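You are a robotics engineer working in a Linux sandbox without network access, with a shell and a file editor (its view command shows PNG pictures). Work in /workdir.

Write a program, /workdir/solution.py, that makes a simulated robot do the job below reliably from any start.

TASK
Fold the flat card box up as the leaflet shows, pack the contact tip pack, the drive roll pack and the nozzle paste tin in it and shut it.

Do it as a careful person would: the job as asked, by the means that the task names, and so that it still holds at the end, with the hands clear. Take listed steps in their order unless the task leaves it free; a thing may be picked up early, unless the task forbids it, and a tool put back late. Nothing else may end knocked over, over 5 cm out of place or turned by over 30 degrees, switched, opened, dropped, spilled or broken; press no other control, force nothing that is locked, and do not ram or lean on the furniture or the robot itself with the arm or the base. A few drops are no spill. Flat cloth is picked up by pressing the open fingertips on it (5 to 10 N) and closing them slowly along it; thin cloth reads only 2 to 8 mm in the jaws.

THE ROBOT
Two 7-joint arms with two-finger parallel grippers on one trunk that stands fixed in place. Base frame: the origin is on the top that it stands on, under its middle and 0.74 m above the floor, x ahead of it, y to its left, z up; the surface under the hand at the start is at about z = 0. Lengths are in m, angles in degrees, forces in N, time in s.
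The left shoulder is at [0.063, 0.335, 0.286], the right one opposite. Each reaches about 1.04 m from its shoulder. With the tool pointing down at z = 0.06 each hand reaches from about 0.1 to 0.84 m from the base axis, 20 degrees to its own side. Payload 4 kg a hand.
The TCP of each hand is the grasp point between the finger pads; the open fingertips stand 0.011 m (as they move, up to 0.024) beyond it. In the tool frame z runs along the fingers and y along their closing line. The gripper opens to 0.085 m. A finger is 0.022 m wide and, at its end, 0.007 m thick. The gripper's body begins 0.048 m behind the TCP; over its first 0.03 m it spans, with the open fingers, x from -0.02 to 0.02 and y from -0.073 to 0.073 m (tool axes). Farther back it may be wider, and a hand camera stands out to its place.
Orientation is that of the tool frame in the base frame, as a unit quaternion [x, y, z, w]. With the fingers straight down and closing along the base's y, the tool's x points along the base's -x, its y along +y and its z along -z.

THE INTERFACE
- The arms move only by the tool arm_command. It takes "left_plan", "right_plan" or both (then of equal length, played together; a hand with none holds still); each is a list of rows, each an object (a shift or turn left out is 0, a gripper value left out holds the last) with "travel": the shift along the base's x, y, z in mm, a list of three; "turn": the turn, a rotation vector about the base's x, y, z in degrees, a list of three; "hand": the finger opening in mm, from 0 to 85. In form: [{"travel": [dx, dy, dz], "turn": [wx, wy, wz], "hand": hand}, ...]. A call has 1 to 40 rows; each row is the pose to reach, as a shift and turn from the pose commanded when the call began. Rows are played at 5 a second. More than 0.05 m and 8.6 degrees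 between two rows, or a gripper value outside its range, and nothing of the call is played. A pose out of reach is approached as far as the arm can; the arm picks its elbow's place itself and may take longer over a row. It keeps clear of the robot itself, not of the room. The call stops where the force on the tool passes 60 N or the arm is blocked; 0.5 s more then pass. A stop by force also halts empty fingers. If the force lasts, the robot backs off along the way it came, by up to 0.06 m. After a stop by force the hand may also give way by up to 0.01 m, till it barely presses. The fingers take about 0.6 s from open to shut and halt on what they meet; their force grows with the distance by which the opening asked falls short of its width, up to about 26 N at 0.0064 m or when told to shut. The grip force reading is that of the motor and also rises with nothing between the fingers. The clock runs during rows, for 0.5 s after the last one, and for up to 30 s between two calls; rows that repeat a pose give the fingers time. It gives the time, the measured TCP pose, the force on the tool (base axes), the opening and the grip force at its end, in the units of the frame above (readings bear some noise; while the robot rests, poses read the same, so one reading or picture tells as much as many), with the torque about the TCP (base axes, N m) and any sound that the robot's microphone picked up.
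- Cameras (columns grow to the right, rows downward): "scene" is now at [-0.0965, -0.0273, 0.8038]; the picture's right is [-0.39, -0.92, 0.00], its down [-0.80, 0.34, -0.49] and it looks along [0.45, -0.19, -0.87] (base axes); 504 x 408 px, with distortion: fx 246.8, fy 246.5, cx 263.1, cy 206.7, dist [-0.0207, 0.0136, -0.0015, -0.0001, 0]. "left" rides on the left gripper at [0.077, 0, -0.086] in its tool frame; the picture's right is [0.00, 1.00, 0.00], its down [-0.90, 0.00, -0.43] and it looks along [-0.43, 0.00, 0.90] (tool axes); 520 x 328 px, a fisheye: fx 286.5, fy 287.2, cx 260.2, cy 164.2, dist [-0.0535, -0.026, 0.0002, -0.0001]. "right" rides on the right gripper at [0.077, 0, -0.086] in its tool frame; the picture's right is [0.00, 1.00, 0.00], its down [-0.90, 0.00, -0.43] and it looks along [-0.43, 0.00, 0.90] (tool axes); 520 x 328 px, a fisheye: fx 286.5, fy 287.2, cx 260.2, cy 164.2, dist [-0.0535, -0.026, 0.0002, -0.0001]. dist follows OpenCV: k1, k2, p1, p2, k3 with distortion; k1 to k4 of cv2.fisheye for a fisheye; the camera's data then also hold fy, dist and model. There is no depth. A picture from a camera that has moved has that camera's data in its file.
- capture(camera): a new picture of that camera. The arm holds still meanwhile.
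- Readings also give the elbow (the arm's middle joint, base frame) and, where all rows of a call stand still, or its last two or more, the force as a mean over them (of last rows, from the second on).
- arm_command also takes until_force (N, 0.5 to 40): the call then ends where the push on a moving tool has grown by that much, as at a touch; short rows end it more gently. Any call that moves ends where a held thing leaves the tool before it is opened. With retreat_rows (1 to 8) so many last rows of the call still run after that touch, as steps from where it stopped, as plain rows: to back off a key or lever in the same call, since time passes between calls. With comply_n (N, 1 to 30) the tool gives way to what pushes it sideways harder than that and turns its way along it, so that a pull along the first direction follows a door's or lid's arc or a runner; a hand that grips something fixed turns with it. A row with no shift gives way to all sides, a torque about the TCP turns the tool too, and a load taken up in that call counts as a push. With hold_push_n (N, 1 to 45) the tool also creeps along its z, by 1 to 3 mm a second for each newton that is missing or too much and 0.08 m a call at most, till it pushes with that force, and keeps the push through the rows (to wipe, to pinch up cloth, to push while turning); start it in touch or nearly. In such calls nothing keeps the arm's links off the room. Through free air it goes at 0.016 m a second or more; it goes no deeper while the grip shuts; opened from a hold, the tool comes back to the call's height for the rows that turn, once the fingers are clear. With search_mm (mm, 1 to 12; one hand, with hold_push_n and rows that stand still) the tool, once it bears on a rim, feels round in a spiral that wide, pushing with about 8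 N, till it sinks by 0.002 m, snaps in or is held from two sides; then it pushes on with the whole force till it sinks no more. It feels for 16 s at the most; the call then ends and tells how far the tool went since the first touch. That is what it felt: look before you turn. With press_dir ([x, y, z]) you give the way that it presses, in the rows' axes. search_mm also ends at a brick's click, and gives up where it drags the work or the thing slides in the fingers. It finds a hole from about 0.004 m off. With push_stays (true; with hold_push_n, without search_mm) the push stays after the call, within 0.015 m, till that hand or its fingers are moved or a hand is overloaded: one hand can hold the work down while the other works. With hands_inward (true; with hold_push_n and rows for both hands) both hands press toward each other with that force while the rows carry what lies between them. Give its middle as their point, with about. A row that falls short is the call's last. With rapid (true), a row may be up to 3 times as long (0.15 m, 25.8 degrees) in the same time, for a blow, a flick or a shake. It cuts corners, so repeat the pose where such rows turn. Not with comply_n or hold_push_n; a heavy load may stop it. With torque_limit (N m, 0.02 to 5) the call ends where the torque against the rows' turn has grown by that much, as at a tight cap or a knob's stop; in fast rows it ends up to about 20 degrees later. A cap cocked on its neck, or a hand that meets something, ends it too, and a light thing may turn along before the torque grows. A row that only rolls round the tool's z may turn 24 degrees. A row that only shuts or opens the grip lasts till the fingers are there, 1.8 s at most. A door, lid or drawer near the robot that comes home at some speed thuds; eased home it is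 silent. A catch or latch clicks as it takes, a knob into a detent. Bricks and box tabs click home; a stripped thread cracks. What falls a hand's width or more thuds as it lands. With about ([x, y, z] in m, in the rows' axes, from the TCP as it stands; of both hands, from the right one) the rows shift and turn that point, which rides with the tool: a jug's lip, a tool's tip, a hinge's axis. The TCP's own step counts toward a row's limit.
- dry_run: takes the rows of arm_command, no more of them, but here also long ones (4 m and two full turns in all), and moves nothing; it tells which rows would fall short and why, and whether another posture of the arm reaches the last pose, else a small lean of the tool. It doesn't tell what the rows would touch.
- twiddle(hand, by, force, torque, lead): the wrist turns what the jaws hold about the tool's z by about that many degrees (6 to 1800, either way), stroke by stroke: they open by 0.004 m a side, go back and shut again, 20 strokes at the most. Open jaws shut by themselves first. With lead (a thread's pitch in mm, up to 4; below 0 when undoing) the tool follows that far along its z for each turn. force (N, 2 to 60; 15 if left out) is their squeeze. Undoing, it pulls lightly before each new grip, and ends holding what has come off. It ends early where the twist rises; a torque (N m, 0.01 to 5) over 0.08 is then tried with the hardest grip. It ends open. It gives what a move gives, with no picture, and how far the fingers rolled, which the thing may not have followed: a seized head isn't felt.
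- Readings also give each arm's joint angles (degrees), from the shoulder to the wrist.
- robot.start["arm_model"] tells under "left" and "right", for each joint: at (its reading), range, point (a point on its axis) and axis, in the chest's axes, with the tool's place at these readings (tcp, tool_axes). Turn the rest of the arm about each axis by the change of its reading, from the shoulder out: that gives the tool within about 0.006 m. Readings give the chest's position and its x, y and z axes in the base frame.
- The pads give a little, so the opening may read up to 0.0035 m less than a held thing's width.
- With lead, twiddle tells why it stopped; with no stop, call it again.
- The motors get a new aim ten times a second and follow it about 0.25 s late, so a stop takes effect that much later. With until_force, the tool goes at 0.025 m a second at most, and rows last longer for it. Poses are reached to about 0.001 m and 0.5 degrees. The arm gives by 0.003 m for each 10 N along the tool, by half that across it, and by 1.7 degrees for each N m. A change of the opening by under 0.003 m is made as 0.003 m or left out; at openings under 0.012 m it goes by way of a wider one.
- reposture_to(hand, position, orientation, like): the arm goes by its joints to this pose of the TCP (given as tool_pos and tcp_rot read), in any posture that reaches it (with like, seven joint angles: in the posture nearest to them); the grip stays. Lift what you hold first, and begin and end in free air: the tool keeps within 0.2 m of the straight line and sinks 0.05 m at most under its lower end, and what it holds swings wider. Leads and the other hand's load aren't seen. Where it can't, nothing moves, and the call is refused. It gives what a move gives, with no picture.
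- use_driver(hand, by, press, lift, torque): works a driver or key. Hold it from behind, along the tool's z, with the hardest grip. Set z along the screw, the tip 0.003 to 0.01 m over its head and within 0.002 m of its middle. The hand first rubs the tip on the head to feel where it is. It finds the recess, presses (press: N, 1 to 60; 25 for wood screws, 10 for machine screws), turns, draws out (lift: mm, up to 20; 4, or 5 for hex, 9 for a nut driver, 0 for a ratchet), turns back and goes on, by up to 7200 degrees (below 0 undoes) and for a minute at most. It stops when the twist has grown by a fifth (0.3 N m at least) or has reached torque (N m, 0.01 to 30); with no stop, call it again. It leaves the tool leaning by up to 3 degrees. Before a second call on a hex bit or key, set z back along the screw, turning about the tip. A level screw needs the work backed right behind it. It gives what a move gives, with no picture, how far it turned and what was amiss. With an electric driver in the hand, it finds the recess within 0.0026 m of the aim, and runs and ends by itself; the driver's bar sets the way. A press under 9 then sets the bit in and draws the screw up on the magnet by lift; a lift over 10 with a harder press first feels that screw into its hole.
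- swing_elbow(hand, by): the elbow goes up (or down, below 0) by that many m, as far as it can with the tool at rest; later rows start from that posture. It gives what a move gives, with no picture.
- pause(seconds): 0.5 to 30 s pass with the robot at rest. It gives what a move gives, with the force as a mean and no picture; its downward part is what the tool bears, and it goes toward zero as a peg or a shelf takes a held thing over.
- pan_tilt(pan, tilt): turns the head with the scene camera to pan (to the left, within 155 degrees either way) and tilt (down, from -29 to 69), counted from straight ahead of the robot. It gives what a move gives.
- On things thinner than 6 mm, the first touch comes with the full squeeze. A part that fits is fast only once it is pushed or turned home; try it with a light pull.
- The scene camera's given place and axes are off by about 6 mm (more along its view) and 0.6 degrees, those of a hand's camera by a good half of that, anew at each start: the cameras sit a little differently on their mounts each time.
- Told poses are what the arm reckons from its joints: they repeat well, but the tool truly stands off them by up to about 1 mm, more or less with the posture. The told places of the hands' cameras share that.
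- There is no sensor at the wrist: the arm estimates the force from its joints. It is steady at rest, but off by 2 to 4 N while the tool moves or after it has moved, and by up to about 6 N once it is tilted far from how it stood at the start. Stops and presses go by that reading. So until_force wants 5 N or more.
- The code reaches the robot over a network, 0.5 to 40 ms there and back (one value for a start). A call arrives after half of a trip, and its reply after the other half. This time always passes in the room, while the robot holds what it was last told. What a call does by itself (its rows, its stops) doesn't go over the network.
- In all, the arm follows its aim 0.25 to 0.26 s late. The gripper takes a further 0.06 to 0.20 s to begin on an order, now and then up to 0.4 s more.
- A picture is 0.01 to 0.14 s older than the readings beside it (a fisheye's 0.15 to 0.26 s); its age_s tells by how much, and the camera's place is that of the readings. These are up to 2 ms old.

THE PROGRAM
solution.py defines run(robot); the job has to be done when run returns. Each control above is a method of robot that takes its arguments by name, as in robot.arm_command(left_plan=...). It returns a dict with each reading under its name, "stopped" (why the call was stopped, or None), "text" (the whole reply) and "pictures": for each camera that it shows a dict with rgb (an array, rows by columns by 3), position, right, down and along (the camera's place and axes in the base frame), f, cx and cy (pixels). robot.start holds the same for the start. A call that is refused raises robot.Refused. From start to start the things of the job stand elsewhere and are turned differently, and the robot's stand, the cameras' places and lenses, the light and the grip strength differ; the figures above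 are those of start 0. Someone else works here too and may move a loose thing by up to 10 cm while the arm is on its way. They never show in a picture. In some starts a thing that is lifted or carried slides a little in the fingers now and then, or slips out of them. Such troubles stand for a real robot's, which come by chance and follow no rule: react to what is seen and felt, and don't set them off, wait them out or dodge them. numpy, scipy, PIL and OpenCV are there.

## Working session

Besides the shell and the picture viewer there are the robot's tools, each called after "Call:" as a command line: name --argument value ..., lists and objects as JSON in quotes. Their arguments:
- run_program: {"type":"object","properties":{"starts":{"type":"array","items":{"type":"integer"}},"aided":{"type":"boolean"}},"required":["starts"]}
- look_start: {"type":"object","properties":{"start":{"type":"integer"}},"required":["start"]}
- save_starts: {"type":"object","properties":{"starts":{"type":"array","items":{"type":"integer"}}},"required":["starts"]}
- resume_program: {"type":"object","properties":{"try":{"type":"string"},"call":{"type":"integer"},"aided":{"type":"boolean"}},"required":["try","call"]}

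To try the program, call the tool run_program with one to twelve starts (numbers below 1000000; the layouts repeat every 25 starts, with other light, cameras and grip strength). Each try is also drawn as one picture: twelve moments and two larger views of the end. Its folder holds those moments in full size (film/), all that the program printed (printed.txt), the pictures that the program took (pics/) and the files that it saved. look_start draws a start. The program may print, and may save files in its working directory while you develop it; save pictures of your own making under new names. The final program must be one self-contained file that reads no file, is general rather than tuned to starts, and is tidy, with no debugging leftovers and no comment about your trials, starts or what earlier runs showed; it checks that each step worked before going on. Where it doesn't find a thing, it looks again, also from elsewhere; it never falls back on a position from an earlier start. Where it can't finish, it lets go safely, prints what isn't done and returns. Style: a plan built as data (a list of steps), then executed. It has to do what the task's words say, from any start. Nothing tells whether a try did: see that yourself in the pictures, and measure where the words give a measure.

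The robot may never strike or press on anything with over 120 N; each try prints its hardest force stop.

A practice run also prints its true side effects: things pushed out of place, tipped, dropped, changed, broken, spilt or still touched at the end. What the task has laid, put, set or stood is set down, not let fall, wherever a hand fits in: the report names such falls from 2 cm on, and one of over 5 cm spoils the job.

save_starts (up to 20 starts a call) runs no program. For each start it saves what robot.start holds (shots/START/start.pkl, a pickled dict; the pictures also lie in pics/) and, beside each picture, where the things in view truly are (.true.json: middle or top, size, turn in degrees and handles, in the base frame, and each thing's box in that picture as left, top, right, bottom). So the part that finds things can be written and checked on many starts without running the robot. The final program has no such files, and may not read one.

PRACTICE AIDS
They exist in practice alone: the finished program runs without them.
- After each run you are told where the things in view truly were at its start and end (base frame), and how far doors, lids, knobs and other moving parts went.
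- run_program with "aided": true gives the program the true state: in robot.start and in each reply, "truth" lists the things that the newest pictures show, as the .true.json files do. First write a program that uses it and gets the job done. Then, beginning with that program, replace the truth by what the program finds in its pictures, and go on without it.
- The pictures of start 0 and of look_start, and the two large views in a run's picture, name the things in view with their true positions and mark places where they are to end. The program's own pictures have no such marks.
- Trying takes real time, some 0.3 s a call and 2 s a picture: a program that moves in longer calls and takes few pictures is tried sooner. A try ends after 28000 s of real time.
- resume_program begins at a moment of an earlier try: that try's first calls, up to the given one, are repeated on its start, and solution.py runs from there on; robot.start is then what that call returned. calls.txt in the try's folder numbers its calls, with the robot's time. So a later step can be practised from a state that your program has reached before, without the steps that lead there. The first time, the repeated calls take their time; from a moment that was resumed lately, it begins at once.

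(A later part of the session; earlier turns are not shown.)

```bash
cd /workdir; cat src/e_rig.py src/h_cell.py
```

```text
# ---------------------------------------------------------------- driving the robot

class Rig:
    """The robot in this program's units, with the poses last commanded."""

    def __init__(self, robot):
        self.robot, self.reading = robot, robot.start
        self.aim = {hand: self.measured(hand) for hand in HANDS}
        self.heard = ""

    def measured(self, hand):
        axes = Rotation.from_quat(self.reading[hand + "_tcp_rot"]).as_matrix()
        return pose(1000 * np.array(self.reading[hand + "_tool_pos"]) + TCP_TO_TIP * axes[:, 2], axes)

    def force(self, hand):
        return np.array(self.reading[hand + "_contact_force"])

    def opening(self, hand):
        return 1000 * self.reading[hand + "_gripper_width"]

    def posture(self, hand):
        return nearest_posture(hand, self.aim[hand], np.array(self.reading[hand + "_joint angles"]))

    def body(self, hand):
        return body_balls(hand, self.posture(hand), self.opening(hand))

    def call(self, control, **arguments):
        try:
            return getattr(self.robot, control)(**arguments)
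        except self.robot.Refused as refusal:
            self.aim = {hand: self.measured(hand) for hand in HANDS}
            raise Trouble(f"the robot refused: {refusal}") from None

    def take(self, reply, hands, may_stop=False):
        self.reading = reply
        self.heard += " ".join(re.findall("heard:(.*)", reply["text"]))
        log_reply(self, reply)
        if reply["stopped"] or "out of reach" in reply["text"]:
            self.aim.update({hand: self.measured(hand) for hand in hands})
            if not may_stop:
                raise Trouble(f"the arm stopped: {reply['stopped'] or 'out of reach'}")

    def rows(self, hand, waypoints, step):
        """Poses and openings, one for each row; a waypoint is a pose or a pose with an opening."""
        rows, last = [], self.aim[hand]
        for waypoint in waypoints:
            target, opening = waypoint if isinstance(waypoint, tuple) else (waypoint, None)
            distance, angle = apart(last, target)
            count = max(1, int(np.ceil(max(distance / step, angle / 8) - 1e-6)))
            rows += [(between(last, target, (k + 1) / count), opening) for k in range(count)]
            last = target
        return rows

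    def play(self, plans, step=30, carrying=False, **options):
        """Moves the hands together, each through its waypoints."""
        rows = {hand: self.rows(hand, waypoints, step) for hand, waypoints in plans.items()}
        first, count = 0, max(map(len, rows.values()))
        while first < count:
            arguments = {}
            for hand, all_rows in rows.items():
                begin, plan = self.aim[hand], []
                for k in range(first, min(first + 40, count)):
                    target, opening = all_rows[min(k, len(all_rows) - 1)]
                    spin = Rotation.from_matrix(target[:3, :3] @ begin[:3, :3].T).as_rotvec()
                    plan.append({"travel": ((target - begin) @ vec(0, 0, -TCP_TO_TIP, 1))[:3].tolist(),
                                 "turn": np.degrees(spin).tolist()})
                    if opening is not None:
                        plan[-1]["hand"] = float(opening)
                arguments[hand + "_plan"], self.aim[hand] = plan, target
            reply = self.call("arm_command", **arguments, **options)
            let_go = re.search(r"row (\d+).*held thing left", reply["stopped"] or "")
            self.take(reply, plans, "until_force" in options or (let_go and not carrying))
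            if let_go:
                remaining = {hand: all_rows[min(first + int(let_go[1]) - 1, len(all_rows) - 1):] for hand, all_rows in rows.items()}
                return self.play(remaining, step + 1, **options)
            if reply["stopped"]:
                return
            first += 40

    def move(self, hand, *waypoints, **options):
        self.play({hand: waypoints}, **options)

    def nudge(self, hand, shift, **options):
        self.move(hand, shifted(self.aim[hand], shift), **options)

    def grip(self, hand, opening):
        self.move(hand, (self.aim[hand], opening))

    def wait(self, seconds):
        self.take(self.call("pause", seconds=seconds), ())

    def loaded(self, hand, target, force):
        """The pose to ask for so that the fingertips push with that force when they are at the target."""
        return shifted(target, compliance(hand, self.posture(hand)) @ force)

    def bear(self, hand, target, force, leeway):
        """Pushes with the force from about the target on, till the fingertips go no further. Gives their pose."""
        direction, here = unit(force), target
        for _ in range(6):
            self.move(hand, self.loaded(hand, here, force), step=5)
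            further = (self.measured(hand) - here)[:3, 3] @ direction
            here = shifted(here, further * direction)
            log_bear(self, hand, further, force)
            if abs((here - target)[:3, 3] @ direction) > leeway:
                break
            if abs(further) < 1:
                return here
        raise Trouble("the hand found nothing to bear on where it should be")

    def insist(self, hand):
        """Makes up for how far the arm gives under its load."""
        target = self.aim[hand][:3, 3]
        for _ in range(3):
            missing = target - self.measured(hand)[:3, 3]
            if np.linalg.norm(missing) < 1 or np.linalg.norm(self.force(hand)) > 24:
                break
            self.nudge(hand, missing)

    def travel(self, hand, goal, scene):
        """Takes the arm to the posture through free air; False if there is no route."""
        router = Router(hand, scene, self.opening(hand), self.body(OTHER[hand]))
        start = self.posture(hand)
        if np.abs(goal - start).max() < 0.5:
            return True
        route = router.route(start, goal)
        if route is None:
            return False
        for joints in router.strides(route):
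            target = forward(hand, joints)[0]
            reply = self.call(
                "reposture_to", hand=hand, position=(apply(target, -TCP_TO_TIP * Z) / 1000).tolist(),
                orientation=Rotation.from_matrix(target[:3, :3]).as_quat().tolist(), like=joints.tolist())
            self.aim[hand] = target
            self.take(reply, [hand])
            log_stride(self, hand, joints)
        return True


# ---------------------------------------------------------------- getting box and hands into place

class Cell:
    """The robot at its bench."""

    def __init__(self, robot):
        self.rig, self.scene = Rig(robot), Scene()
        self.eyes = Eyes(self.rig, self.scene)
        self.shape = {}      # the angles that the steps done so far are meant to leave
        self.packed = {}     # the items in the box, in the box frame

    def lift(self, hand):
        height = self.rig.aim[hand][2, 3]
        if height < 75:
            self.rig.nudge(hand, (80 - height) * Z)

    def park(self, hand, bodies):
        """Takes the arm to the nearest resting place that is well clear of the bodies."""
        rests = [Way(pose(SHOULDER[hand] * vec(1, 1, 0) + turn(Z, bearing) @ vec(radius, 0, 0) + height * Z,
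                          upright(turn(Z, bearing + spin) @ X))[None], 85)
                 for radius, height, bearing, spin in product((320, 450), (200, 340), range(0, 360, 24), range(0, 360, 90))]
        postures = np.array([way.joints[0] for way in rate(hand, rests, np.eye(4), self.scene) if way.merit > 0.6])
        gap = body_gap(body_balls(hand, postures, 85), np.concatenate([bodies, self.rig.body(OTHER[hand])[None]])).min(1)
        effort = norm((postures - self.rig.posture(hand)) * vec(1, 1, 1, 1, .5, .5, .3)) + 3 * np.maximum(110 - gap, 0)
        if not any(self.rig.travel(hand, postures[k], self.scene) for k in np.argsort(effort)[:4]):
            raise Trouble(f"the {hand} arm has no way to a resting place")

    def go(self, *ways):
        """Takes the arms to where their ways begin; an arm that has none gets out of the way."""
        for hand in HANDS:
            self.lift(hand)
        for attempt in range(2):
            for way in ways[::-1] if attempt or len(ways) == 1 else ():
                other, bodies = OTHER[way.hand], body_balls(way.hand, way.joints, way.opening)
                if attempt or body_gap(bodies, self.rig.body(other)[None]).min() < 45:
                    self.park(other, bodies)
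            for order in (ways, ways[::-1])[:len(ways)]:
                if all(self.rig.travel(way.hand, way.joints[0], self.scene) for way in order):
                    return
        raise Trouble("there is no free route for the arms")

    def grips(self):
        """Ways to take hold of the box for a slide, and whether they can turn it."""
        walls = [name for name in (("side", 1), ("side", -1), "front") if name in self.shape]
        return (pinching_ways(walls), True) if walls else (holding_ways((0,), (30, 55), [], (0, 12, 26)), False)

    def slide(self, goal):
        grips, pinch = self.grips()
        way = find_slide(self.scene.box, goal, grips, self.scene)
        if way is None:
            raise Trouble("the box cannot be slid to its place")
        log('slide', way.hand, round(way.merit, 2), unapply(self.scene.box, goal[:3, 3])[:2], round(wrap(yaw_of(goal) - yaw_of(self.scene.box))), 'pinch' if pinch else 'DRAG')
        self.go(way)
        self.rig.grip(way.hand, way.opening)
        self.eyes.watch_box([way.hand], within=12)
        (slide_by_wall if pinch else drag_flat)(self.rig, way.hand, way.detail["grip"], self.scene.box, goal)
        self.scene.box = goal
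        self.eyes.doubt(shift=10 if pinch else 40, yaw=3 if pinch else 8)
        self.eyes.watch_box([way.hand])

    def prepare(self, steps, later):
        """Picks one of the steps and how to do it. If none goes well where the box lies, slides it."""
        jobs = [step.job(self.shape, self.scene) for step in steps]
        for wanted in (GOOD, 0.25, FAIR, FAIR, FAIR):
            choices = [job.choose(self.scene.box, self.scene) for job in jobs]
            step, choice = max(zip(steps, choices), key=lambda option: option[1].merit)
            if choice.merit > wanted:
                break
            shape = {name: angle for done in [self.shape] + [step.result for step in steps] for name, angle in done.items()}
            slides = Stations(self.scene, *self.grips()).find(
                jobs, [step.job(shape, self.scene) for step in later], max(choice.merit + 0.12, FAIR))
            if not slides:
                break
            for slide in slides:
                self.slide(slide.detail["goal"])
            choice = Choice()
        if choice.merit < FAIR:
            raise Trouble("the hands cannot get at it")
        log('choice', step, round(choice.merit, 2), choice.work.hand, choice.work.poses[1][:3, 3], choice.work.poses[1][:3, 2], *(['hold', choice.hold.poses[1][:3, 3], choice.hold.poses[1][:3, 2]] if choice.hold else []))
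        return step, choice

    def take_hold(self, choice, force):
        """Brings both hands over the box, looks at it once more and presses it down with one of them."""
        rig, hold = self.rig, choice.hold
        self.go(hold, choice.work)
        rig.play({hand: [(rig.aim[hand], 0)] for hand in HANDS if rig.opening(hand) > 2} or {hold.hand: [rig.aim[hold.hand]]})
        self.eyes.watch_box(HANDS, within=12)
        rig.move(hold.hand, self.scene.box @ hold.poses[0], shifted(self.scene.box @ hold.poses[1], 6 * Z))
        rig.bear(hold.hand, self.scene.box @ hold.poses[1], -force * Z, 12)

    def let_go(self):
        """Frees both hands from whatever they touch."""
        for hand in HANDS:
            self.lift(hand)
```

```bash
cd /workdir; cat src/g_ops.py
```

```text
# ---------------------------------------------------------------- ways to work on the box

def crease_frame(name, slide=0):
    """On the table under a crease of the flat blank, with x toward the panel's free edge."""
    panel = PANELS[name]
    along = np.cross(Z, panel.out)
    return pose(panel.hinge * vec(1, 1, 0) + slide * along, np.column_stack([panel.out, along, Z]))


def tip_extent(axes, direction):
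    """Half the extent of the shut fingertips in a direction."""
    return 11 * abs(axes[:, 0] @ direction) + 7 * abs(axes[:, 1] @ direction)


def stances(camera_sides, leans=(0, -12, 12, -24, 24)):
    """Hand axes for work on a crease along y, each with its cost."""
    return [(upright(side, Y, lean), abs(lean) / 160) for side in camera_sides for lean in leans]


def raised_blocks(states):
    """The blocks of all panels that stand off the table in any of the states."""
    blocks = {frame.round().tobytes(): (frame, half) for angles in states for frame, half in panel_blocks(angles) if frame[2, 2] < 0.99}
    return list(blocks.values())


def clear_ways(ways, poses, blocks, margin):
    """Those of the ways whose poses [way, pose, 4, 4] keep the hand clear of the blocks."""
    balls, room = hand_balls(poses, np.array([[way.opening] for way in ways], float)), np.full(len(ways), np.inf)
    for block in blocks:
        room = np.minimum(room, (block_distance(balls, *block) - HAND_BALLS[:, 3]).min((1, 2)))
    return [way for way, clear in zip(ways, room > margin) if clear]


def holding_ways(xs, ys, states, leans=(12, 26, 40)):
    """Ways to press the card down with shut fingers, clear of the panels in all of the states."""
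    ways = []
    for lean, bearing, spin in product(leans, range(0, 360, 45), range(0, 360, 90)):
        axes = upright(turn(Z, bearing + spin) @ X, turn(Z, bearing) @ X, lean)
        for x, y in product(xs, ys):
            down = pose([x, y, CARD + tip_extent(axes, Z)], axes)
            ways.append(Way(np.array([shifted(down, 75 * Z), down]), cost=lean / 300))
    poses = np.array([[shifted(way.poses[1], rise * Z) for rise in (0, 30)] for way in ways])
    return clear_ways(ways, poses, raised_blocks(states), 5)


def lifting_ways(name, length, slides, keys, opening=0):
    ways = []
    for slide, (axes, cost) in product(slides, stances((Y, -Y))):
        frame = crease_frame(name, slide)
        poses = [frame @ pose([out, 0, up], axes) for out, up in [(length + 14, 80), (length + 14, 3)] + keys]
        ways.append(Way(np.array(poses), opening, cost + abs(slide) / 600, {"frame": frame, "axes": axes}))
    return ways


class Stroke:
    """Poses of the working hand in the plane across a crease."""

    def __init__(self, way, box):
        self.frame, self.axes = box @ way.detail["frame"], way.detail["axes"]
        self.out = self.frame[:3, 0]

    def at(self, out, up, opening=0, lean=0):
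        """The back of the inner finger is `out` from the crease and its tip `up`; the wrist leans outward."""
        tilt = turn(Y, lean)
        axes = tilt @ self.axes
        place = vec(out, 0, up + tip_extent(self.axes, Z)) + (tip_extent(self.axes, X) + opening / 2) * tilt[:, 0] + tip_retreat(opening) * axes[:, 2]
        return self.frame @ pose(place, axes), opening


class PadStroke(Stroke):
    """The same for the pad of the outer finger; the hand leans so that the inner finger clears flat card."""

    def at(self, out, up, opening=70, lean=5):
        cosine, sine = cos_sin(lean)
        return super().at(out - (7 + opening) * cosine, up + (14 + opening) * sine, opening, lean)


def arc(stroke, centre, radius, angles):
    cosine, sine = cos_sin(angles)
    return [stroke.at(out, up) for out, up in zip(centre[0] + radius * cosine, centre[1] + radius * sine)]


def tip_up(rig, hand, stroke, edge, length, angle):
    """Lifts a flat panel by friction on its edge, so that it stays raised far enough for a finger to get under it."""
    rig.move(hand, stroke.at(edge + 7, 8))
    table = rig.bear(hand, stroke.at(edge + 7, 0)[0], -4 * Z, 6)
    stroke.frame = shifted(stroke.frame, table[:3, 3] - stroke.at(edge + 7, 0)[0][:3, 3])
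    rig.move(hand, rig.loaded(hand, stroke.at(edge + 1, 0)[0], -2 * stroke.out - 2 * Z), step=4)
    caught = rig.bear(hand, stroke.at(edge, 0)[0], -15 * stroke.out - 3 * Z, 9)
    off = (caught - stroke.at(edge, 0)[0])[:3, 3] @ stroke.out
    log('   catch off',round(off,1),rig.force(hand)@stroke.frame[:3,:3], 'table',round(stroke.frame[2,3],1))
    stroke.frame = shifted(stroke.frame, off * stroke.out)
    angles, crease = angle * np.linspace(0, 1, 18) ** 1.3, (edge - length, 0)
    pushes = [-np.interp(a, (20, 50), (15, 8)) * (cos_sin(a)[0] * stroke.out + cos_sin(a)[1] * Z) for a in angles]
    rig.move(hand, *[rig.loaded(hand, point, push) for (point, _), push in zip(arc(stroke, crease, length, angles), pushes)],
             *arc(stroke, crease, length + vec(3, 8, 10), angle * vec(.9, .65, .4)), step=14)


def fold_over(rig, hand, stroke, length, angle, dwell):
    """Sweeps a panel that stands ajar far past upright and holds it there, so that it springs back to upright."""
    def on_face(a):
        cosine, sine = cos_sin(a)
        return stroke.at((length - 14) * cosine + 1.5 * sine, 1.5 + (length - 14) * sine - 1.5 * cosine)

    rig.move(hand, stroke.at(length + 9, 25), stroke.at(length + 7, 2.5), step=15)
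    rig.move(hand, *arc(stroke, (0, -11), length - 1.5, np.arange(18, 86, 8)), *map(on_face, np.linspace(92, angle, 8)), step=8)
    rig.insist(hand)
    rig.wait(dwell)
    log('   overfold',rig.force(hand),(rig.measured(hand)-on_face(angle)[0])[:3,3]@stroke.frame[:3,:3])
    rig.move(hand, *map(on_face, np.linspace(angle, 80, 5)[1:]), stroke.at(22, 32), stroke.at(22, 80))


def ear_ways(sx, sy):
    """The shut fingers sweep an ear in by its foot; then they open and squeeze it flat against the side."""
    ways = []
    for side, (outward, endward, cost) in product((Y, -Y), ((18, 0, 0), (18, 12, .03), (18, 24, .12), (24, -8, .15))):
        def at(out, along, up, lean=2):
            axes = turn(Y, lean) @ upright(side, sx * sy * Y, endward)
            return crease_frame(("side", sx)) @ pose([out, sx * sy * (EAR_Y + along), up + 11 * abs(axes[2, 0])], axes)

        def sweep(angle, opening=0):
            (cosine, sine), late = cos_sin(angle), np.clip((angle - 35) / 30, 0, 1)
            radius = 46 - 4 * late
            return at(9 - radius * sine - 7 * late + opening / 2, 12.5 + radius * cosine, 11 + 13 * late,
                      outward + (2 - outward) * late), opening

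        shut = (at(-2, -34, 26), 0)
        moves = [
            [(at(74, 42, 75, outward), 0), at(54, 42, 12, outward)],
            [sweep(angle) for angle in range(-39, 66, 13)],
            [sweep(65, opening) for opening in (14, 28, 42, 56, 64, 64)],
            [sweep(80, 64), sweep(90, 64), at(-8, 2, 25)] + [(at(out, along, 26), opening) for out, along, opening in (
                (-14, -4, 52), (-15, -12, 48), (-14, -20, 42), (-10, -27, 30), (-6, -32, 16))] + [shut, shut, shut],
            [(at(-2, -34, 26), 36), at(-2, -34, 26), at(-8, -36, 36), *[at(-21, -36, 36)] * 4, at(-8, -36, 50), at(-2, -36, 85)]]
        keys = [moves[0][0][0], moves[0][1], sweep(45)[0], sweep(90, 64)[0], shut[0], moves[-1][-1]]
        ways.append(Way(np.array(keys), 40, cost, {"moves": moves}))
    return ways


def carried(frame, waypoints):
    return [(frame @ point[0], point[1]) if isinstance(point, tuple) else frame @ point for point in waypoints]


def fold_ear(rig, hand, way, box):
    for k, waypoints in enumerate(way.detail["moves"]):
        rig.move(hand, *carried(box, waypoints), step=30 if k == 0 else 12)


def pinching_ways(walls):
    """Ways to take hold of a raised wall from above."""
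    ways = []
    for name, slide, (axes, cost) in product(walls, (0, -25, 25), stances((Y, -Y), (0, -15, 15, -30, 30))):
        grip = crease_frame(name, slide) @ pose([-3.5 * (name == "front"), 0, 24 + tip_extent(axes, Z)], axes)
        ways.append(Way(np.array([shifted(grip, 62 * Z), grip]), 45, cost + abs(slide) / 500))
    return ways


ROLL_OVER = [(20, 80), (-12, 86), (-20, 86, 14, 4), (-28, 83, 30, 8), (-34, 79, 44, 12), (-38, 74, 58, 15), (-38, 74, 58, 15),
             (-43, 60, 58, 15), (-49, 52, 58, 15), (-51, 45, 50, 12), (-49, 36, 45, 6), (-45, 28, 41), (-41, 21, 38, -5),
             (-37, 16, 35, -8), (-30, 16, 27, -6), (-24, 17, 20, -4), (-19, 18, 14, -2), *[(-15.5, 19, 10)] * 2,
             *[(-14, 19, 7)] * 2, *[(-14, 12, 7)] * 2, *[(-25.5, 14, 30)] * 2, (-25.5, 85, 30)]


def roll_front(rig, hand, stroke):
    tip_up(rig, hand, stroke, -INNER_EDGE - WALL_Y, 55, 80)
    rig.move(hand, stroke.at(118, 6), stroke.at(102, 6), *arc(stroke, (0, -20), 96, np.arange(20, 66, 5)), step=8)
    rig.move(hand, *[stroke.at(*point) for point in ROLL_OVER], step=8)


def lid_point(back, lid, radius):
    """Where a point of the lid is, out from the back wall's crease and up, for the angles of the two creases."""
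    return WALL_HEIGHT * np.array(cos_sin(back)) + radius * np.array(cos_sin(back + lid))


def raise_back(rig, hand, stroke, pad):
    """Lifts the lid by its edge, takes hold of it, stands the back wall upright by it and lays the lid down again."""
    def held(back, lid, longer=0, higher=0):
        return pad.at(*lid_point(back, lid, FLAP_Y - LID_Y + longer) + (0, 22 + higher), 0, 0)[0]

    length = FLAP_Y + TUCK - LID_Y
    edge = WALL_HEIGHT + length
    tip_up(rig, hand, stroke, edge, length, 48)
    pad.frame = stroke.frame
    rig.move(hand, stroke.at(edge + 12, 100), *[pad.at(edge + 9, 100, 70, 8)] * 2, pad.at(edge + 9, 12, 70, 8), step=20)
    path = np.vstack([np.linspace(first, last, 6) for first, last in (
        ((0, 10, 70), (0, 38, 70)), ((1, 40, 65), (6, 52, 40)), ((7, 53, 36), (12, 56, 16)))])
    rig.move(hand, *[pad.at(*lid_point(back, lid, length - 4) - (0, 22), opening, 8) for back, lid, opening in path],
             *[pad.at(*lid_point(12, 56, length - 4) - (8, 22), 0, 8)] * 4, step=12)
    rig.move(hand, *[held(*angles) for angles in np.linspace((14, 56), (90, 22), 10)], held(90, 22, 1), held(90, 22, 1))
    rig.move(hand, *[held(*angles, -1) for angles in np.linspace((80, 22), (30, 15), 7)],
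             *[held(*angles, 0, 5) for angles in np.linspace((25, 12), (0, 0), 5)])
    rig.move(hand, *[pad.at(edge - 4, 60, 70, 0)] * 3, pad.at(edge, 140, 70, 0))


def on_lid(rise, radius):
    """A point of the lid's outer face, out from the back wall's crease and up, as the lid is pushed over."""
    back = np.interp(rise, (16, 50, 85, 110, 128), (7, 27, 50, 72, 90))
    return lid_point(back, rise - back, radius) + CARD / 2 * np.array(cos_sin(rise - 90))


PUSH_OVER = ([on_lid(rise, FLAP_Y - LID_Y + 1.5) - (0, 27) for rise in range(16, 90, 8)]
             + [on_lid(*step) for step in ((95, 118), (102, 112), (108, 95), (114, 78), (120, 62), (128, 56), (136, 52), (144, 52))])
ON_LEDGE, OFF_LEDGE = (-5.6, 58.5, 0, 24), [(6, 64, 0, 24), (22, 80, 0, 16), (24, 86, 0, 8)]
TUCK_IN = [(out, up, 0, 8) for out, up in ((10, 84), (2, 76), (-6, 68), (-11, 63), (-13, 61), (-13, 61))]


def pushing_ways():
    ways = []
    for axes, cost in stances((X, -X), (0, -14, 14, -26, 26)):
        way = Way(None, 0, cost, {"frame": crease_frame("back"), "axes": axes})
        keys = [(215, 110), (212, 20), PUSH_OVER[4], PUSH_OVER[10], PUSH_OVER[-1], on_lid(180, 52)]
        ways.append(replace(way, poses=np.array([Stroke(way, np.eye(4)).at(*key)[0] for key in keys])))
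    return ways


def tucking_ways():
    """Ways to rest the fingertips on the double front wall, from where they can go on to tuck the flap in."""
    ways = []
    for axes, cost in stances((X,), (0, -12, 12, -22, 22)):
        way = Way(None, 0, cost, {"frame": crease_frame("front"), "axes": axes})
        keys = [(-5.6, 104, 0, 24), ON_LEDGE, OFF_LEDGE[-1], TUCK_IN[-1]]
        ways.append(replace(way, poses=np.array([Stroke(way, np.eye(4)).at(*key)[0] for key in keys])))
    return ways


def shut_lid(rig, hand, stroke, tuck):
    """One hand pushes the lid over and down while the other holds the tray and then guides the flap in."""
    def press(rises, force=0):
        rig.move(hand, *[rig.loaded(hand, stroke.at(*on_lid(rise, 52))[0], -force * Z) for rise in rises])

    holder = OTHER[hand]
    rig.move(hand, stroke.at(212, 20), *[stroke.at(*point) for point in PUSH_OVER], step=12)
    rig.move(holder, *[tuck.at(*point) for point in OFF_LEDGE], step=10)
    press((148, 153))
    rig.move(holder, *[tuck.at(*point) for point in TUCK_IN], step=6)
    peek('tucked')
    press(range(156, 172, 3), 3)
    peek('in')
    rig.move(holder, tuck.at(0, 62, 0, 8), tuck.at(30, 75, 0, 12))
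    peek('let go')
    press((173, 176, 178, 180, 180), 4)
    peek('home')
    rig.wait(5)


def grasp(lean, height):
    """The pose of a hand that holds an item across its width, in the item's frame."""
    axes = upright(X, X, lean)
    return pose(vec(0, 0, height + 11 * abs(axes[2, 0])) + 8 * axes[:, 2] * vec(1, 1, 0), axes)


class PackingJob(Job):
    """Takes an item from where it lies to its slot in the box."""
    LEANS = (0, -12, 12, -24, 24)

    def __init__(self, name, slot, shape, scene):
        item, rise = ITEMS[name], 80 * Z
        self.room = replace(scene, items={other: frame for other, frame in scene.items.items() if other != name})

        def ways(frames, opening):
            return [Way(np.array([shifted(frame @ grasp(lean, 3), rise), frame @ grasp(lean, 3)]), opening, abs(lean) / 100,
                        {"lean": lean, "item": frame}) for frame in frames for lean in self.LEANS]

        picks = ways([scene.items[name] @ flat_pose(0, 0, yaw) for yaw in range(0, 360, 30 if item.round else 180)], item.size[1] + 24)
        places = ways([shifted(flat_pose(*slot, yaw), CARD * Z) for yaw in (90, -90)], item.size[1] + 8)
        self.picks = {hand: rate(hand, picks, np.eye(4), self.room) for hand in HANDS}
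        super().__init__(clear_ways(places, np.array([way.poses for way in places]), raised_blocks([shape]), -3), [], [shape],
                         hands=tuple(hand for hand in HANDS if self.picks[hand]))

    def choose(self, box, scene):
        best, blocks = Choice(), [(box @ frame, half) for frame, half in raised_blocks([scene.angles])]
        for hand in self.hands:
            picks = clear_ways(self.picks[hand], np.array([way.poses for way in self.picks[hand]]), blocks, 0)
            for place, pick in product(rate(hand, self.works, box, self.room), picks):
                merit = min(place.merit, pick.merit + 0.4) + 0.1 * pick.merit
                if place.detail["lean"] == pick.detail["lean"] and merit > best.merit:
                    best = Choice(replace(pick, detail={**pick.detail, "place": place}), None, merit)
        return best


def slide_by_wall(rig, hand, grip, start, goal):
    rig.move(hand, shifted(start @ grip, 62 * Z), start @ grip)
    rig.grip(hand, 0)
    rig.move(hand, *[between(start, goal, share) @ grip for share in np.linspace(0, 1, 13)[1:]], step=15)
    rig.grip(hand, 30)
    rig.nudge(hand, 62 * Z)


def drag_flat(rig, hand, grip, start, goal):
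    rig.move(hand, shifted(start @ grip, 6 * Z))
    rig.bear(hand, start @ grip, -16 * Z, 12)
    rig.nudge(hand, (goal - start)[:3, 3], step=8)
    rig.nudge(hand, 80 * Z)
```

```bash
cd /workdir; cat src/i_steps.py; cat dev/aided.py dev/debug.py dev/mock.py dev/mk.sh dev/allmock.sh
```

```text
# ---------------------------------------------------------------- the steps

FLOOR_SPOTS = (-50, -25, 0, 25, 50)
LID_FOOTING = np.array([(-50, 150, 0), (50, 150, 0), (-50, 265, 0), (50, 265, 0)], float)


class Fold:
    """A step that folds part of the box with one hand while the other holds the box down."""
    press = 34
    result, accepted = {}, {}

    def __init__(self):
        self.jobs = {}

    def job(self, shape, scene):
        key = frozenset(shape.items())
        if key not in self.jobs:
            self.jobs[key] = self.make_job(shape)
        return self.jobs[key]

    def perform(self, cell, choice):
        cell.take_hold(choice, self.press)
        try:
            self.act(cell, choice.work, choice.hold)
        finally:
            cell.let_go()
            cell.eyes.doubt(shift=3, yaw=1.5, expected=self.result)
        cell.eyes.watch_box(HANDS, needed=self.accepted)

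    def is_done(self, cell):
        return all(low <= cell.scene.angles.get(name, 0) <= high for name, (low, high) in self.accepted.items())


class RaiseSide(Fold):
    def __init__(self, sx):
        super().__init__()
        self.panel, self.ears = ("side", sx), [("ear", sx, sy) for sy in (1, -1)]
        self.result = {self.panel: 90, **dict.fromkeys(self.ears, -28)}
        self.accepted = {self.panel: (84, 102)}

    def __str__(self):
        return f"raise the {'right' if self.panel[1] > 0 else 'left'} side"

    def make_job(self, shape):
        states = [{**shape, self.panel: side, **dict.fromkeys(self.ears, ear)}
                  for side, ear in ((45, 0), (90, 0), (115, 0), (140, 0), (155, -60), (120, -30), (90, -30))]
        return Job(lifting_ways(self.panel, WALL_HEIGHT, (0, -30, 30), [(10, 35), (-22, 22), (30, 80)]),
                   holding_ways(FLOOR_SPOTS, (-30, 0, 30), states), states)

    def act(self, cell, work, hold):
        stroke = Stroke(work, cell.scene.box)
        if cell.scene.angles.get(self.panel, 0) < 16:
            tip_up(cell.rig, work.hand, stroke, WALL_HEIGHT, WALL_HEIGHT, 70)
        fold_over(cell.rig, work.hand, stroke, WALL_HEIGHT, 158, 5)


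class FoldEar(Fold):
    def __init__(self, sx, sy):
        super().__init__()
        self.panel = ("ear", sx, sy)
        self.result, self.accepted = {self.panel: 90}, {self.panel: (80, 115)}

    def __str__(self):
        return f"fold the {'right' if self.panel[1] > 0 else 'left'} {'back' if self.panel[2] > 0 else 'front'} ear in"

    def make_job(self, shape):
        states = [{**shape, self.panel: angle} for angle in (-28, 0, 45, 90, 130, 170)]
        return Job(ear_ways(*self.panel[1:]), holding_ways(FLOOR_SPOTS, (-45, 0, 45), states), states)

    def act(self, cell, work, hold):
        fold_ear(cell.rig, work.hand, work, cell.scene.box)


class RollFront(Fold):
    result = {"front": 90, "top": 90, "inner": 90}
    accepted = {"front": (84, 96), "top": (70, 110), "inner": (75, 110)}

    def __str__(self):
        return "roll the front wall over the ears and lock it"

    def make_job(self, shape):
        states = [{**shape, "front": front, "top": top, "inner": top} for front, top in ((45, 10), (90, 0), (90, 25), (90, 45), (90, 70))]
        keys = [(60, 70), (20, 88), (-12, 58), (-3, 22), (-3, 85)]
        return Job(lifting_ways("front", -INNER_EDGE - WALL_Y, (0, -15, 15), keys, 56),
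                   holding_ways((-25, 0, 25), (0, 25, 45), states), states)

    def act(self, cell, work, hold):
        roll_front(cell.rig, work.hand, Stroke(work, cell.scene.box))


class CreaseBack(Fold):
    result = {"back": 7, "lid": 9, "flap": 45}
    accepted = {"flap": (25, 75)}

    def __str__(self):
        return "fold the back wall up and lay the lid back"

    def make_job(self, shape):
        creases = ((0, 0), (0, 40), (46, 42), (90, 0), (55, 0))
        states = [{**shape, "back": back, "lid": lid} for back, lid in creases]
        keys = [tuple(lid_point(back, lid, 180) - (35 * (back < 40), 0)) for back, lid in creases]
        return Job(lifting_ways("back", FLAP_Y + TUCK - WALL_Y, (0, -25, 25), keys, 70),
                   holding_ways((-25, 0, 25), (-25, 0, 25), states), states, LID_FOOTING)

    def act(self, cell, work, hold):
        raise_back(cell.rig, work.hand, Stroke(work, cell.scene.box), PadStroke(work, cell.scene.box))


class FoldLidEdge(Fold):
    """Folds a wing or the flap, with the lid pressed flat."""

    def __init__(self, panel, name, slides, overfold, rest, accepted):
        super().__init__()
        self.panel, self.name, self.slides, self.overfold = panel, name, slides, overfold
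        self.result, self.accepted = {panel: rest}, {panel: accepted}

    def __str__(self):
        return f"fold the lid's {self.name}"

    def make_job(self, shape):
        states = [{**shape, "back": 0, "lid": 0, self.panel: angle} for angle in (45, 90, 125, self.overfold)]
        return Job(lifting_ways(self.panel, TUCK, self.slides, [(10, 30), (-22, 18), (30, 80)]),
                   holding_ways(FLOOR_SPOTS, (170, 185, 200, 220), states), states, LID_FOOTING)

    def act(self, cell, work, hold):
        cell.eyes.doubt(shift=4, yaw=1, expected={"tilt": 12, "back": 12, "lid": 0})
        cell.eyes.watch_box(HANDS)
        stroke = Stroke(work, cell.scene.box)
        if cell.scene.angles.get(self.panel, 0) < 16:
            tip_up(cell.rig, work.hand, stroke, TUCK, TUCK, 70)
        fold_over(cell.rig, work.hand, stroke, TUCK, self.overfold, 5)
        cell.eyes.doubt(expected={"tilt": 0, "back": 7, "lid": 9})


class ShutLid(Fold):
    press = 9
    result = {"back": 90, "lid": 90, "flap": 88}
    accepted = {"back": (84, 96), "lid": (85, 100)}

    def __str__(self):
        return "shut the lid and tuck it in"

    def make_job(self, shape):
        creases = ((7, 9), (30, 25), (50, 35), (72, 40), (90, 90))
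        return Job(pushing_ways(), tucking_ways(), [{**shape, "back": back, "lid": lid} for back, lid in creases])

    def act(self, cell, work, hold):
        shut_lid(cell.rig, work.hand, Stroke(work, cell.scene.box), Stroke(hold, cell.scene.box))
        cell.rig.nudge(work.hand, 60 * Z)


class Pack:
    """A step that puts one item into the box."""
    result = {}

    def __init__(self, name, slot):
        self.name, self.slot = name, slot

    def __str__(self):
        return f"pack the {self.name}"

    def job(self, shape, scene):
        return PackingJob(self.name, self.slot, shape, scene)

    def perform(self, cell, choice):
        rig, scene, pick, width = cell.rig, cell.scene, choice.work, ITEMS[self.name].size[1]
        hand, place, seen = pick.hand, pick.detail["place"], scene.items[self.name]
        cell.go(pick)
        rig.grip(hand, pick.opening)
        cell.eyes.watch_item(self.name, hand, within=25)
        above, down = scene.items[self.name] @ np.linalg.inv(seen) @ pick.poses
        rig.move(hand, above, shifted(down, 25 * Z), down)
        rig.grip(hand, 0)
        if abs(rig.opening(hand) - width) > 6:
            rig.move(hand, (down, pick.opening), down, down, above)
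            raise Trouble("the fingers did not close on it")
        del scene.items[self.name]
        rig.move(hand, above, carrying=True)
        cell.go(place)
        cell.eyes.watch_box([hand], within=12)
        above, down = scene.box @ place.poses
        rig.move(hand, above, shifted(down, 14 * Z), carrying=True)
        rig.move(hand, down, step=5, until_force=6)
        log('   placed', rig.opening(hand), rig.force(hand), unapply(scene.box, rig.measured(hand)[:3, 3]))
        rig.grip(hand, place.opening)
        rig.move(hand, above)
        cell.packed[self.name] = place.detail["item"]
        cell.eyes.watch_box([hand])

    def is_done(self, cell):
        return self.name in cell.packed


def make_plan():
    """The stages in the leaflet's order. The steps of one stage may be done in any order."""
    return [
        [RaiseSide(sx) for sx in (1, -1)],
        [FoldEar(sx, sy) for sx in (1, -1) for sy in (1, -1)],
        [RollFront()],
        [CreaseBack()],
        [FoldLidEdge(("wing", 1), "right wing", (20, 0), 160, 92, (86, 105)),
         FoldLidEdge(("wing", -1), "left wing", (-20, 0), 160, 92, (86, 105)),
         FoldLidEdge("flap", "flap", (0, -25, 25), 120, 65, (58, 76))],
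        [Pack("drive roll pack", (30, -18)), Pack("contact tip pack", (-30, -25)), Pack("nozzle paste tin", (-24, 41))],
        [ShutLid()]]


def execute(cell, plan):
    """Works through the plan, taking each step out of it once it is seen to be done."""
    setbacks = 0
    while plan:
        try:
            step, choice = cell.prepare(plan[0], plan[1] if len(plan) > 1 else [])
            step.perform(cell, choice)
            if not step.is_done(cell):
                raise Trouble(f"it did not work out to {step}")
        except Trouble as trouble:
            print(f"Setback: {trouble}")
            cell.let_go()
            setbacks += 1
            if setbacks > SETBACKS:
                return
            continue
        print(f"Done: {step}", cell.rig.reading['clock'], cpu())
        cell.shape.update(step.result)
        plan[0].remove(step)
        if not plan[0]:
            del plan[0]
            setbacks = 0


SETBACKS = 2


def run(robot):
    cell, plan = Cell(robot), make_plan()
    cell.eyes.survey()
    execute(cell, plan)
    for stage in plan:
        for step in stage:
            print(f"Not done: {step}")
LEAFLETS={}
class Eyes:
    """Stand-in that reads the truth and records pictures."""
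    def __init__(s,rig,scene):
        global RIG
        s.rig,s.scene=rig,scene; RIG=rig; s.n=0; s.doubts=[]
    def shot(s,cam,kind):
        if MOCK: return []
        r=s.rig.robot.capture(camera=cam)
        pic=dict(r['pictures'][cam]); pic['rgb']=cv2.imencode('.png',pic['rgb'])[1]
        with open('looks.pkl','ab') as f:
            pickle.dump(dict(n=s.n,kind=kind,cam=cam,pic=pic,truth=r['truth'],reading={k:v for k,v in s.rig.reading.items() if k not in('pictures','truth','text','arm_model')},box=s.scene.box,angles=dict(s.scene.angles),items=dict(s.scene.items),doubts=s.doubts),f)
        s.doubts=[]
        return r['truth']
    def survey(s):
        T=list(s.rig.robot.start['truth'])
        for pan in(-144,-72,0,72,144):
            s.rig.take(s.rig.robot.pan_tilt(pan=pan,tilt=58),()); T+=s.shot('scene','survey')
        T=read_truth(T); sc=s.scene; sc.box=T['box']; sc.leaflet=T['leaflet']; sc.items=T['items']
        if abs(yaw_of(sc.box))<120: sc.bench=flat_pose(0,0,-45)@flat_pose(304,105,0); sc.bench_half=vec(594,353)
        else: sc.bench=flat_pose(0,0,90)@flat_pose(150*(sc.box[1,3]>100),52,0); sc.bench_half=vec(550+150*(sc.box[1,3]>100),353)
    def doubt(s,shift=0,yaw=0,expected={}):
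        s.scene.angles.update(expected); s.doubts.append((shift,yaw,dict(expected)))
    def watch_box(s,hands,within=None,needed={}):
        s.n+=1; T=read_truth(sum([s.shot(h,('box',within,dict(needed))) for h in hands],[])); sc=s.scene
        if MOCK: return
        if 'box' not in T or any(k not in T['angles'] for k in needed): print('  (scene look)'); T2=read_truth(s.shot('scene',('extra',))); T={**T2,**T,'angles':{**T2['angles'],**T['angles']}}
        out=[f'{short(k)}={v:.0f}' for k,v in T['angles'].items() if abs(v-sc.angles.get(k,0))>2.5 or k in needed]; sc.angles.update(T['angles']); moved=0
        if 'box' in T:
            d=unapply(sc.box,T['box'][:3,3]); a=wrap(yaw_of(T['box'])-yaw_of(sc.box)); sc.box=T['box']; moved=norm(d)+abs(a)*2
            if norm(d)>2 or abs(a)>1.1: out.append(f'MOVED {d[:2]} {a:.0f}')
        for n,f in T['items'].items():
            if n in sc.items:
                if apart(f,sc.items[n])[0]>3: out.append(f'ITEM {n} {apart(f,sc.items[n])[0]:.0f}')
                sc.items[n]=f
            elif not within: out.append(f"[{n[:3]} {unapply(sc.box,1000*np.array(T[n]['centre']))} {wrap(yaw_of(f)-yaw_of(sc.box)):.0f} t{T[n]['tilt']}]")
        if out: print('  look',' '.join(sorted(out)))
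        if within and moved>within: raise Trouble('the box has been moved')
    def watch_item(s,name,hand,within):
        s.n+=1; T=read_truth(s.shot(hand,('item',name)))
        if MOCK: return
        f=T['items'].get(name)
        if f is None: s.scene.items.update(read_truth(s.shot('scene',('extra',)))['items']); raise Trouble('item not seen')
        d=apart(f,s.scene.items[name]); s.scene.items[name]=f
        if d[0]>within or d[1]>20: raise Trouble(f'the {name} has been moved {d}')


# ---------------------------------------------------------------- DEVELOPMENT ONLY
import time, json, pickle
np.set_printoptions(precision=1,suppress=True,linewidth=150)
def log(*a): print(*a)
def cpu(): return f'cpu {time.process_time():.0f}'
MOCK=False; VERBOSE=False; RIG=None
def log_reply(rig,o):
    if not MOCK:
        with open('contact.txt','a') as f:
            for h in HANDS: f.write(json.dumps(dict(h=h,t=o['clock'],aim=rig.aim[h].round(4).tolist(),m=rig.measured(h).round(4).tolist(),F=list(o[h+'_contact_force']),T=list(o[h+'_torque']),q=list(o[h+'_joint angles']),w=o[h+'_gripper_width'],stop=o['stopped']))+'\n')
    for l in o['text'].split('\n'):
        k=l.split(':')[0]
        if k in('clock','chest position','chest axes','head pan, tilt') or k.startswith(('left_','right_')) or 'joints allow' in k or 'as much as was asked' in l or not l: continue
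        print('   !',o['clock'],l[:170])
def log_stride(rig,h,q):
    d=np.array(rig.reading[h+'_joint angles'])-q
    if np.abs(d).max()>12 or VERBOSE: print('  stride',h,rig.reading['clock'],np.round(q),'off',np.round(d))
def log_bear(rig,h,further,force):
    if VERBOSE: print('     bear',round(further,1),'want',force,'felt',-rig.force(h))
TN={'front wall':'front','wall top':'top','inner wall':'inner','back wall':'back','lid':'lid','lid flap':'flap'}
for _n,_s in(('right',1),('left',-1)):
    TN[_n+' side']=('side',_s); TN[_n+' lid wing']=('wing',_s); TN[_n+' front ear']=('ear',_s,-1); TN[_n+' back ear']=('ear',_s,1)
def short(k): return k if isinstance(k,str) else 'RL'[k[1]<0]+('' if len(k)<3 else 'bf'[k[2]<0])+k[0]
def read_truth(T):
    out=dict(angles={},items={})
    for t in T:
        if 'centre' not in t: continue
        n=t['name']; f=flat_pose(t['centre'][0]*1000,t['centre'][1]*1000,t.get('yaw',0))
        if 'now' in t: out['angles'][TN[n[14:]]]=t['now']
        elif n=='flat card box':
            tilt=t['tilt']; out['angles']['tilt']=tilt; out['box']=f@flat_pose(0,-WALL_Y*(1-cos_sin(tilt)[0]),0)
        elif n=='leaflet': out['leaflet']=f
        elif n in ITEMS: out['items'][n]=f; out[n]=t
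    return out
def peek(tag,only=('back','lid','flap','wing')):
    if MOCK: return
    T=read_truth(RIG.robot.capture(camera='left').get('truth',[])+RIG.robot.capture(camera='right').get('truth',[]))
    print('  peek',tag,' '.join(sorted(f'{short(k)}={v:.0f}' for k,v in T['angles'].items() if any(o in short(k) for o in only))),*[RIG.force(h) for h in HANDS])
"""Kinematic stand-in for the robot: catches crashes and unreachable rows."""
import sys, pickle, json, numpy as np, runpy, time
from scipy.spatial.transform import Rotation as Rot
import types; M=types.ModuleType('sol'); sys.modules['sol']=M; G=M.__dict__; exec(compile(open('/workdir/solution.py').read(),'solution.py','exec'),G); G['MOCK']=True
BL=eval(open('/workdir/dev/leaflets.txt').read())
class Mock:
    class Refused(Exception): pass
    def __init__(s,n):
        s.start=pickle.load(open(f'/workdir/shots/{n}/start.pkl','rb'))
        s.start['truth']=json.load(open(f'/workdir/shots/{n}/pics/000_scene.true.json'))['things']
        if n in BL: s.start['truth'].append(dict(name='leaflet',centre=[BL[n][0]/1000,BL[n][1]/1000,0],yaw=BL[n][2]))
        s.st={k:v for k,v in s.start.items()}; s.n=0; s.t=0; s.st['truth']=[]
    def reply(s):
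        s.n+=1; o=dict(s.st); o.update(stopped=None,text='',clock=round(s.t,1)); return o
    def put(s,h,p,R,like=None):
        T=G['pose'](np.array(p)*1000+24*R[:,2],R)
        q=G['nearest_posture'](h,T,np.array(like if like is not None else s.st[h+'_joint angles']))
        m=np.minimum(q-G['JOINT_LOW'],G['JOINT_HIGH']-q).min()
        if m<2 or G['inverse'](h,T)[2]<2: print('REACH',s.n+1,h,np.round(p,3),round(m),file=sys.stderr)
        s.st[h+'_tool_pos']=list(p); s.st[h+'_tcp_rot']=Rot.from_matrix(R).as_quat().tolist(); s.st[h+'_joint angles']=q
    def arm_command(s,**k):
        for h in('left','right'):
            rows=k.get(h+'_plan')
            if not rows: continue
            p=np.array(s.st[h+'_tool_pos']); R=Rot.from_quat(s.st[h+'_tcp_rot']).as_matrix(); last=np.zeros(3)
            for i,r in enumerate(rows):
                t=np.array(r.get('travel',[0,0,0])); assert np.linalg.norm(t-last)<=50.01; last=t
                assert 0<=r.get('hand',0)<=85
                if 'hand' in r: s.st[h+'_gripper_width']=(r['hand']/1000 if r['hand'] or not (60<s.st[h+'_gripper_width']*1000<75 and len(rows)==1 and p[2]<.035) else s.st[h+'_gripper_width']-.024)
                if i%3==0 or i==len(rows)-1: s.put(h,p+t/1000,Rot.from_rotvec(np.radians(r.get('turn',[0,0,0]))).as_matrix()@R)
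            s.t+=.5+.2*len(rows)
        return s.reply()
    def reposture_to(s,hand,position,orientation,like=None):
        s.t+=1+np.abs(np.array(like)-s.st[hand+'_joint angles']).max()/30
        s.put(hand,position,Rot.from_quat(orientation).as_matrix(),like); return s.reply()
    def pause(s,seconds): s.t+=seconds; return s.reply()
    def capture(s,camera): return s.reply()
    def pan_tilt(s,pan,tilt): return s.reply()
G['Rig'].bear=lambda s,h,t,f,l: s.move(h,s.loaded(h,t,f)) or t
m=Mock(int(sys.argv[1])); t=time.time()
G['run'](m)
print('mock ok',m.n,'calls',round(m.t),'s; cpu',round(time.time()-t))
#!/bin/bash
# aided build: dev/mk.sh [extra files]
cd /workdir; cat src/[a-e]_*.py src/[g-i]_*.py dev/debug.py dev/aided.py "$@" > solution.py
#!/bin/bash
cd /workdir; mkdir -p /tmp/mock; export OMP_NUM_THREADS=1 OPENBLAS_NUM_THREADS=1
echo ${@:-$(seq 0 24)} | tr ' ' '\n' | xargs -P2 -I{} sh -c 'timeout 400 python3 dev/mock.py {} > /tmp/mock/{}.txt 2>&1'
for n in ${@:-$(seq 0 24)}; do f=/tmp/mock/$n.txt; echo "$n: done $(grep -c ^Done $f) slides $(grep -c ^slide $f) drag $(grep -c DRAG $f) reach $(grep -c REACH $f) minmerit $(grep ^choice $f | grep -oE ' [01]\.[0-9]+ (left|right)' | sort -n | head -1) | $(grep -m1 Setback $f | cut -c9-) | $(grep -m1 'Not done' $f | cut -c10-) | $(tail -1 $f | cut -c1-90)"; done
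```

```bash
cd /workdir; for n in 0 2 3 5 9 10 13 14 15 16 17 20 21 24; do echo "== $n"; grep -B3 -m1 Setback /tmp/mock/$n.txt | cut -c1-200; done
```

```text
== 0
slide left 0.86 [-154.  110.] 0 DRAG
choice raise the right side 0.71 left [153.5   0.    3. ] [ 0.  -0.2 -1. ] hold [-25.    0.   10.1] [ 0.5 -0.5 -0.8]
Setback: there is no free route for the arms
== 2
choice fold the right front ear in 0.79 right [ 140.5 -115.3   14.2] [-0.3  0.2 -0.9] hold [50.  45.   4.5] [-0.  -0.2 -1. ]
Done: fold the right front ear in 154.6 cpu 6
slide right 0.79 [-0. 88.] 18 pinch
Setback: the left arm has no way to a resting place
== 3
Done: fold the right front ear in 138.7 cpu 6
slide left 0.53 [220. 286.] 108 pinch
slide right 0.81 [  15.7 -236.4] -45 pinch
Setback: there is no free route for the arms
== 5
   catch off 0.0 [0. 0. 0.] table 0.0
Done: roll the front wall over the ears and lock it 255.4 cpu 13
slide right 0.69 [-22. 132.] 171 pinch
Setback: the left arm has no way to a resting place
== 9
   placed 42.0 [0. 0. 0.] [-30.  -28.3  10.5]
Done: pack the contact tip pack 573.8 cpu 30
choice pack the drive roll pack 0.71 right [ 32.9 155.8   7.5] [-0.4  0.1 -0.9]
Setback: there is no free route for the arms
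== 10
Done: pack the contact tip pack 452.3 cpu 20
slide left 0.92 [22. 44.] -18 pinch
choice pack the nozzle paste tin 0.86 right [ 457.5 -679.2    5.3] [-0.2  0.1 -1. ]
Setback: the left arm has no way to a resting place
== 13
choice fold the left back ear in 0.75 right [-140.5  115.3   13.4] [ 0.4  0.1 -0.9] hold [ 50.  -45.    4.5] [-0.  -0.2 -1. ]
Done: fold the left back ear in 191.8 cpu 10
choice fold the right back ear in 0.46 left [140.5 115.3  12. ] [-0.3  0.  -1. ] hold [-25.    0.    5.3] [ 0.2 -0.  -1. ]
Setback: there is no free route for the arms
== 14
   catch off 0.0 [0. 0. 0.] table 0.0
Done: fold the back wall up and lay the lid back 300.5 cpu 14
choice fold the lid's left wing 0.82 right [-141.  200.    3.] [ 0.  -0.2 -1. ] hold [ 50.  185.    7.8] [ 0.   0.4 -0.9]
Setback: there is no free route for the arms
== 15
Done: fold the lid's left wing 447.1 cpu 17
slide left 0.92 [-88. -88.] -36 pinch
choice pack the contact tip pack 1.01 right [ 390. -644.    3.] [ 0.  0. -1.]
Setback: the left arm has no way to a resting place
== 16
   overfold [0. 0. 0.] [ 0. -0. -0.]
Done: raise the right side 98.0 cpu 7
choice fold the left back ear in 0.91 right [-140.5  115.3   12. ] [ 0.3  0.  -1. ] hold [ 50.  -45.    5.3] [ 0.1  0.1 -1. ]
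Setback: there is no free route for the arms
== 17
   overfold [0. 0. 0.] [-0.  0. -0.]
Done: fold the lid's left wing 490.1 cpu 24
choice pack the contact tip pack 1.01 right [203. 308.   3.] [ 0.  0. -1.]
Setback: the left arm has no way to a resting place
== 20
   overfold [0. 0. 0.] [0. 0. 0.]
Done: fold the lid's right wing 474.4 cpu 21
choice pack the drive roll pack 1.01 left [145. 636.   3.] [ 0.  0. -1.]
Setback: there is no free route for the arms
== 21
   overfold [0. 0. 0.] [0. 0. 0.]
Done: raise the left side 82.3 cpu 3
choice fold the right front ear in 0.9 right [ 140.5 -115.3   12. ] [-0.3  0.  -1. ] hold [-25.   45.    5.3] [-0.1 -0.1 -1. ]
Setback: there is no free route for the arms
== 24
choice fold the left back ear in 0.9 right [-140.5  115.3   12. ] [ 0.3  0.  -1. ] hold [-25.  -45.    7.8] [-0.4  0.  -0.9]
Done: fold the left back ear in 221.8 cpu 11
slide right 0.69 [110. -44.] 54 pinch
Setback: the left arm has no way to a resting place
```

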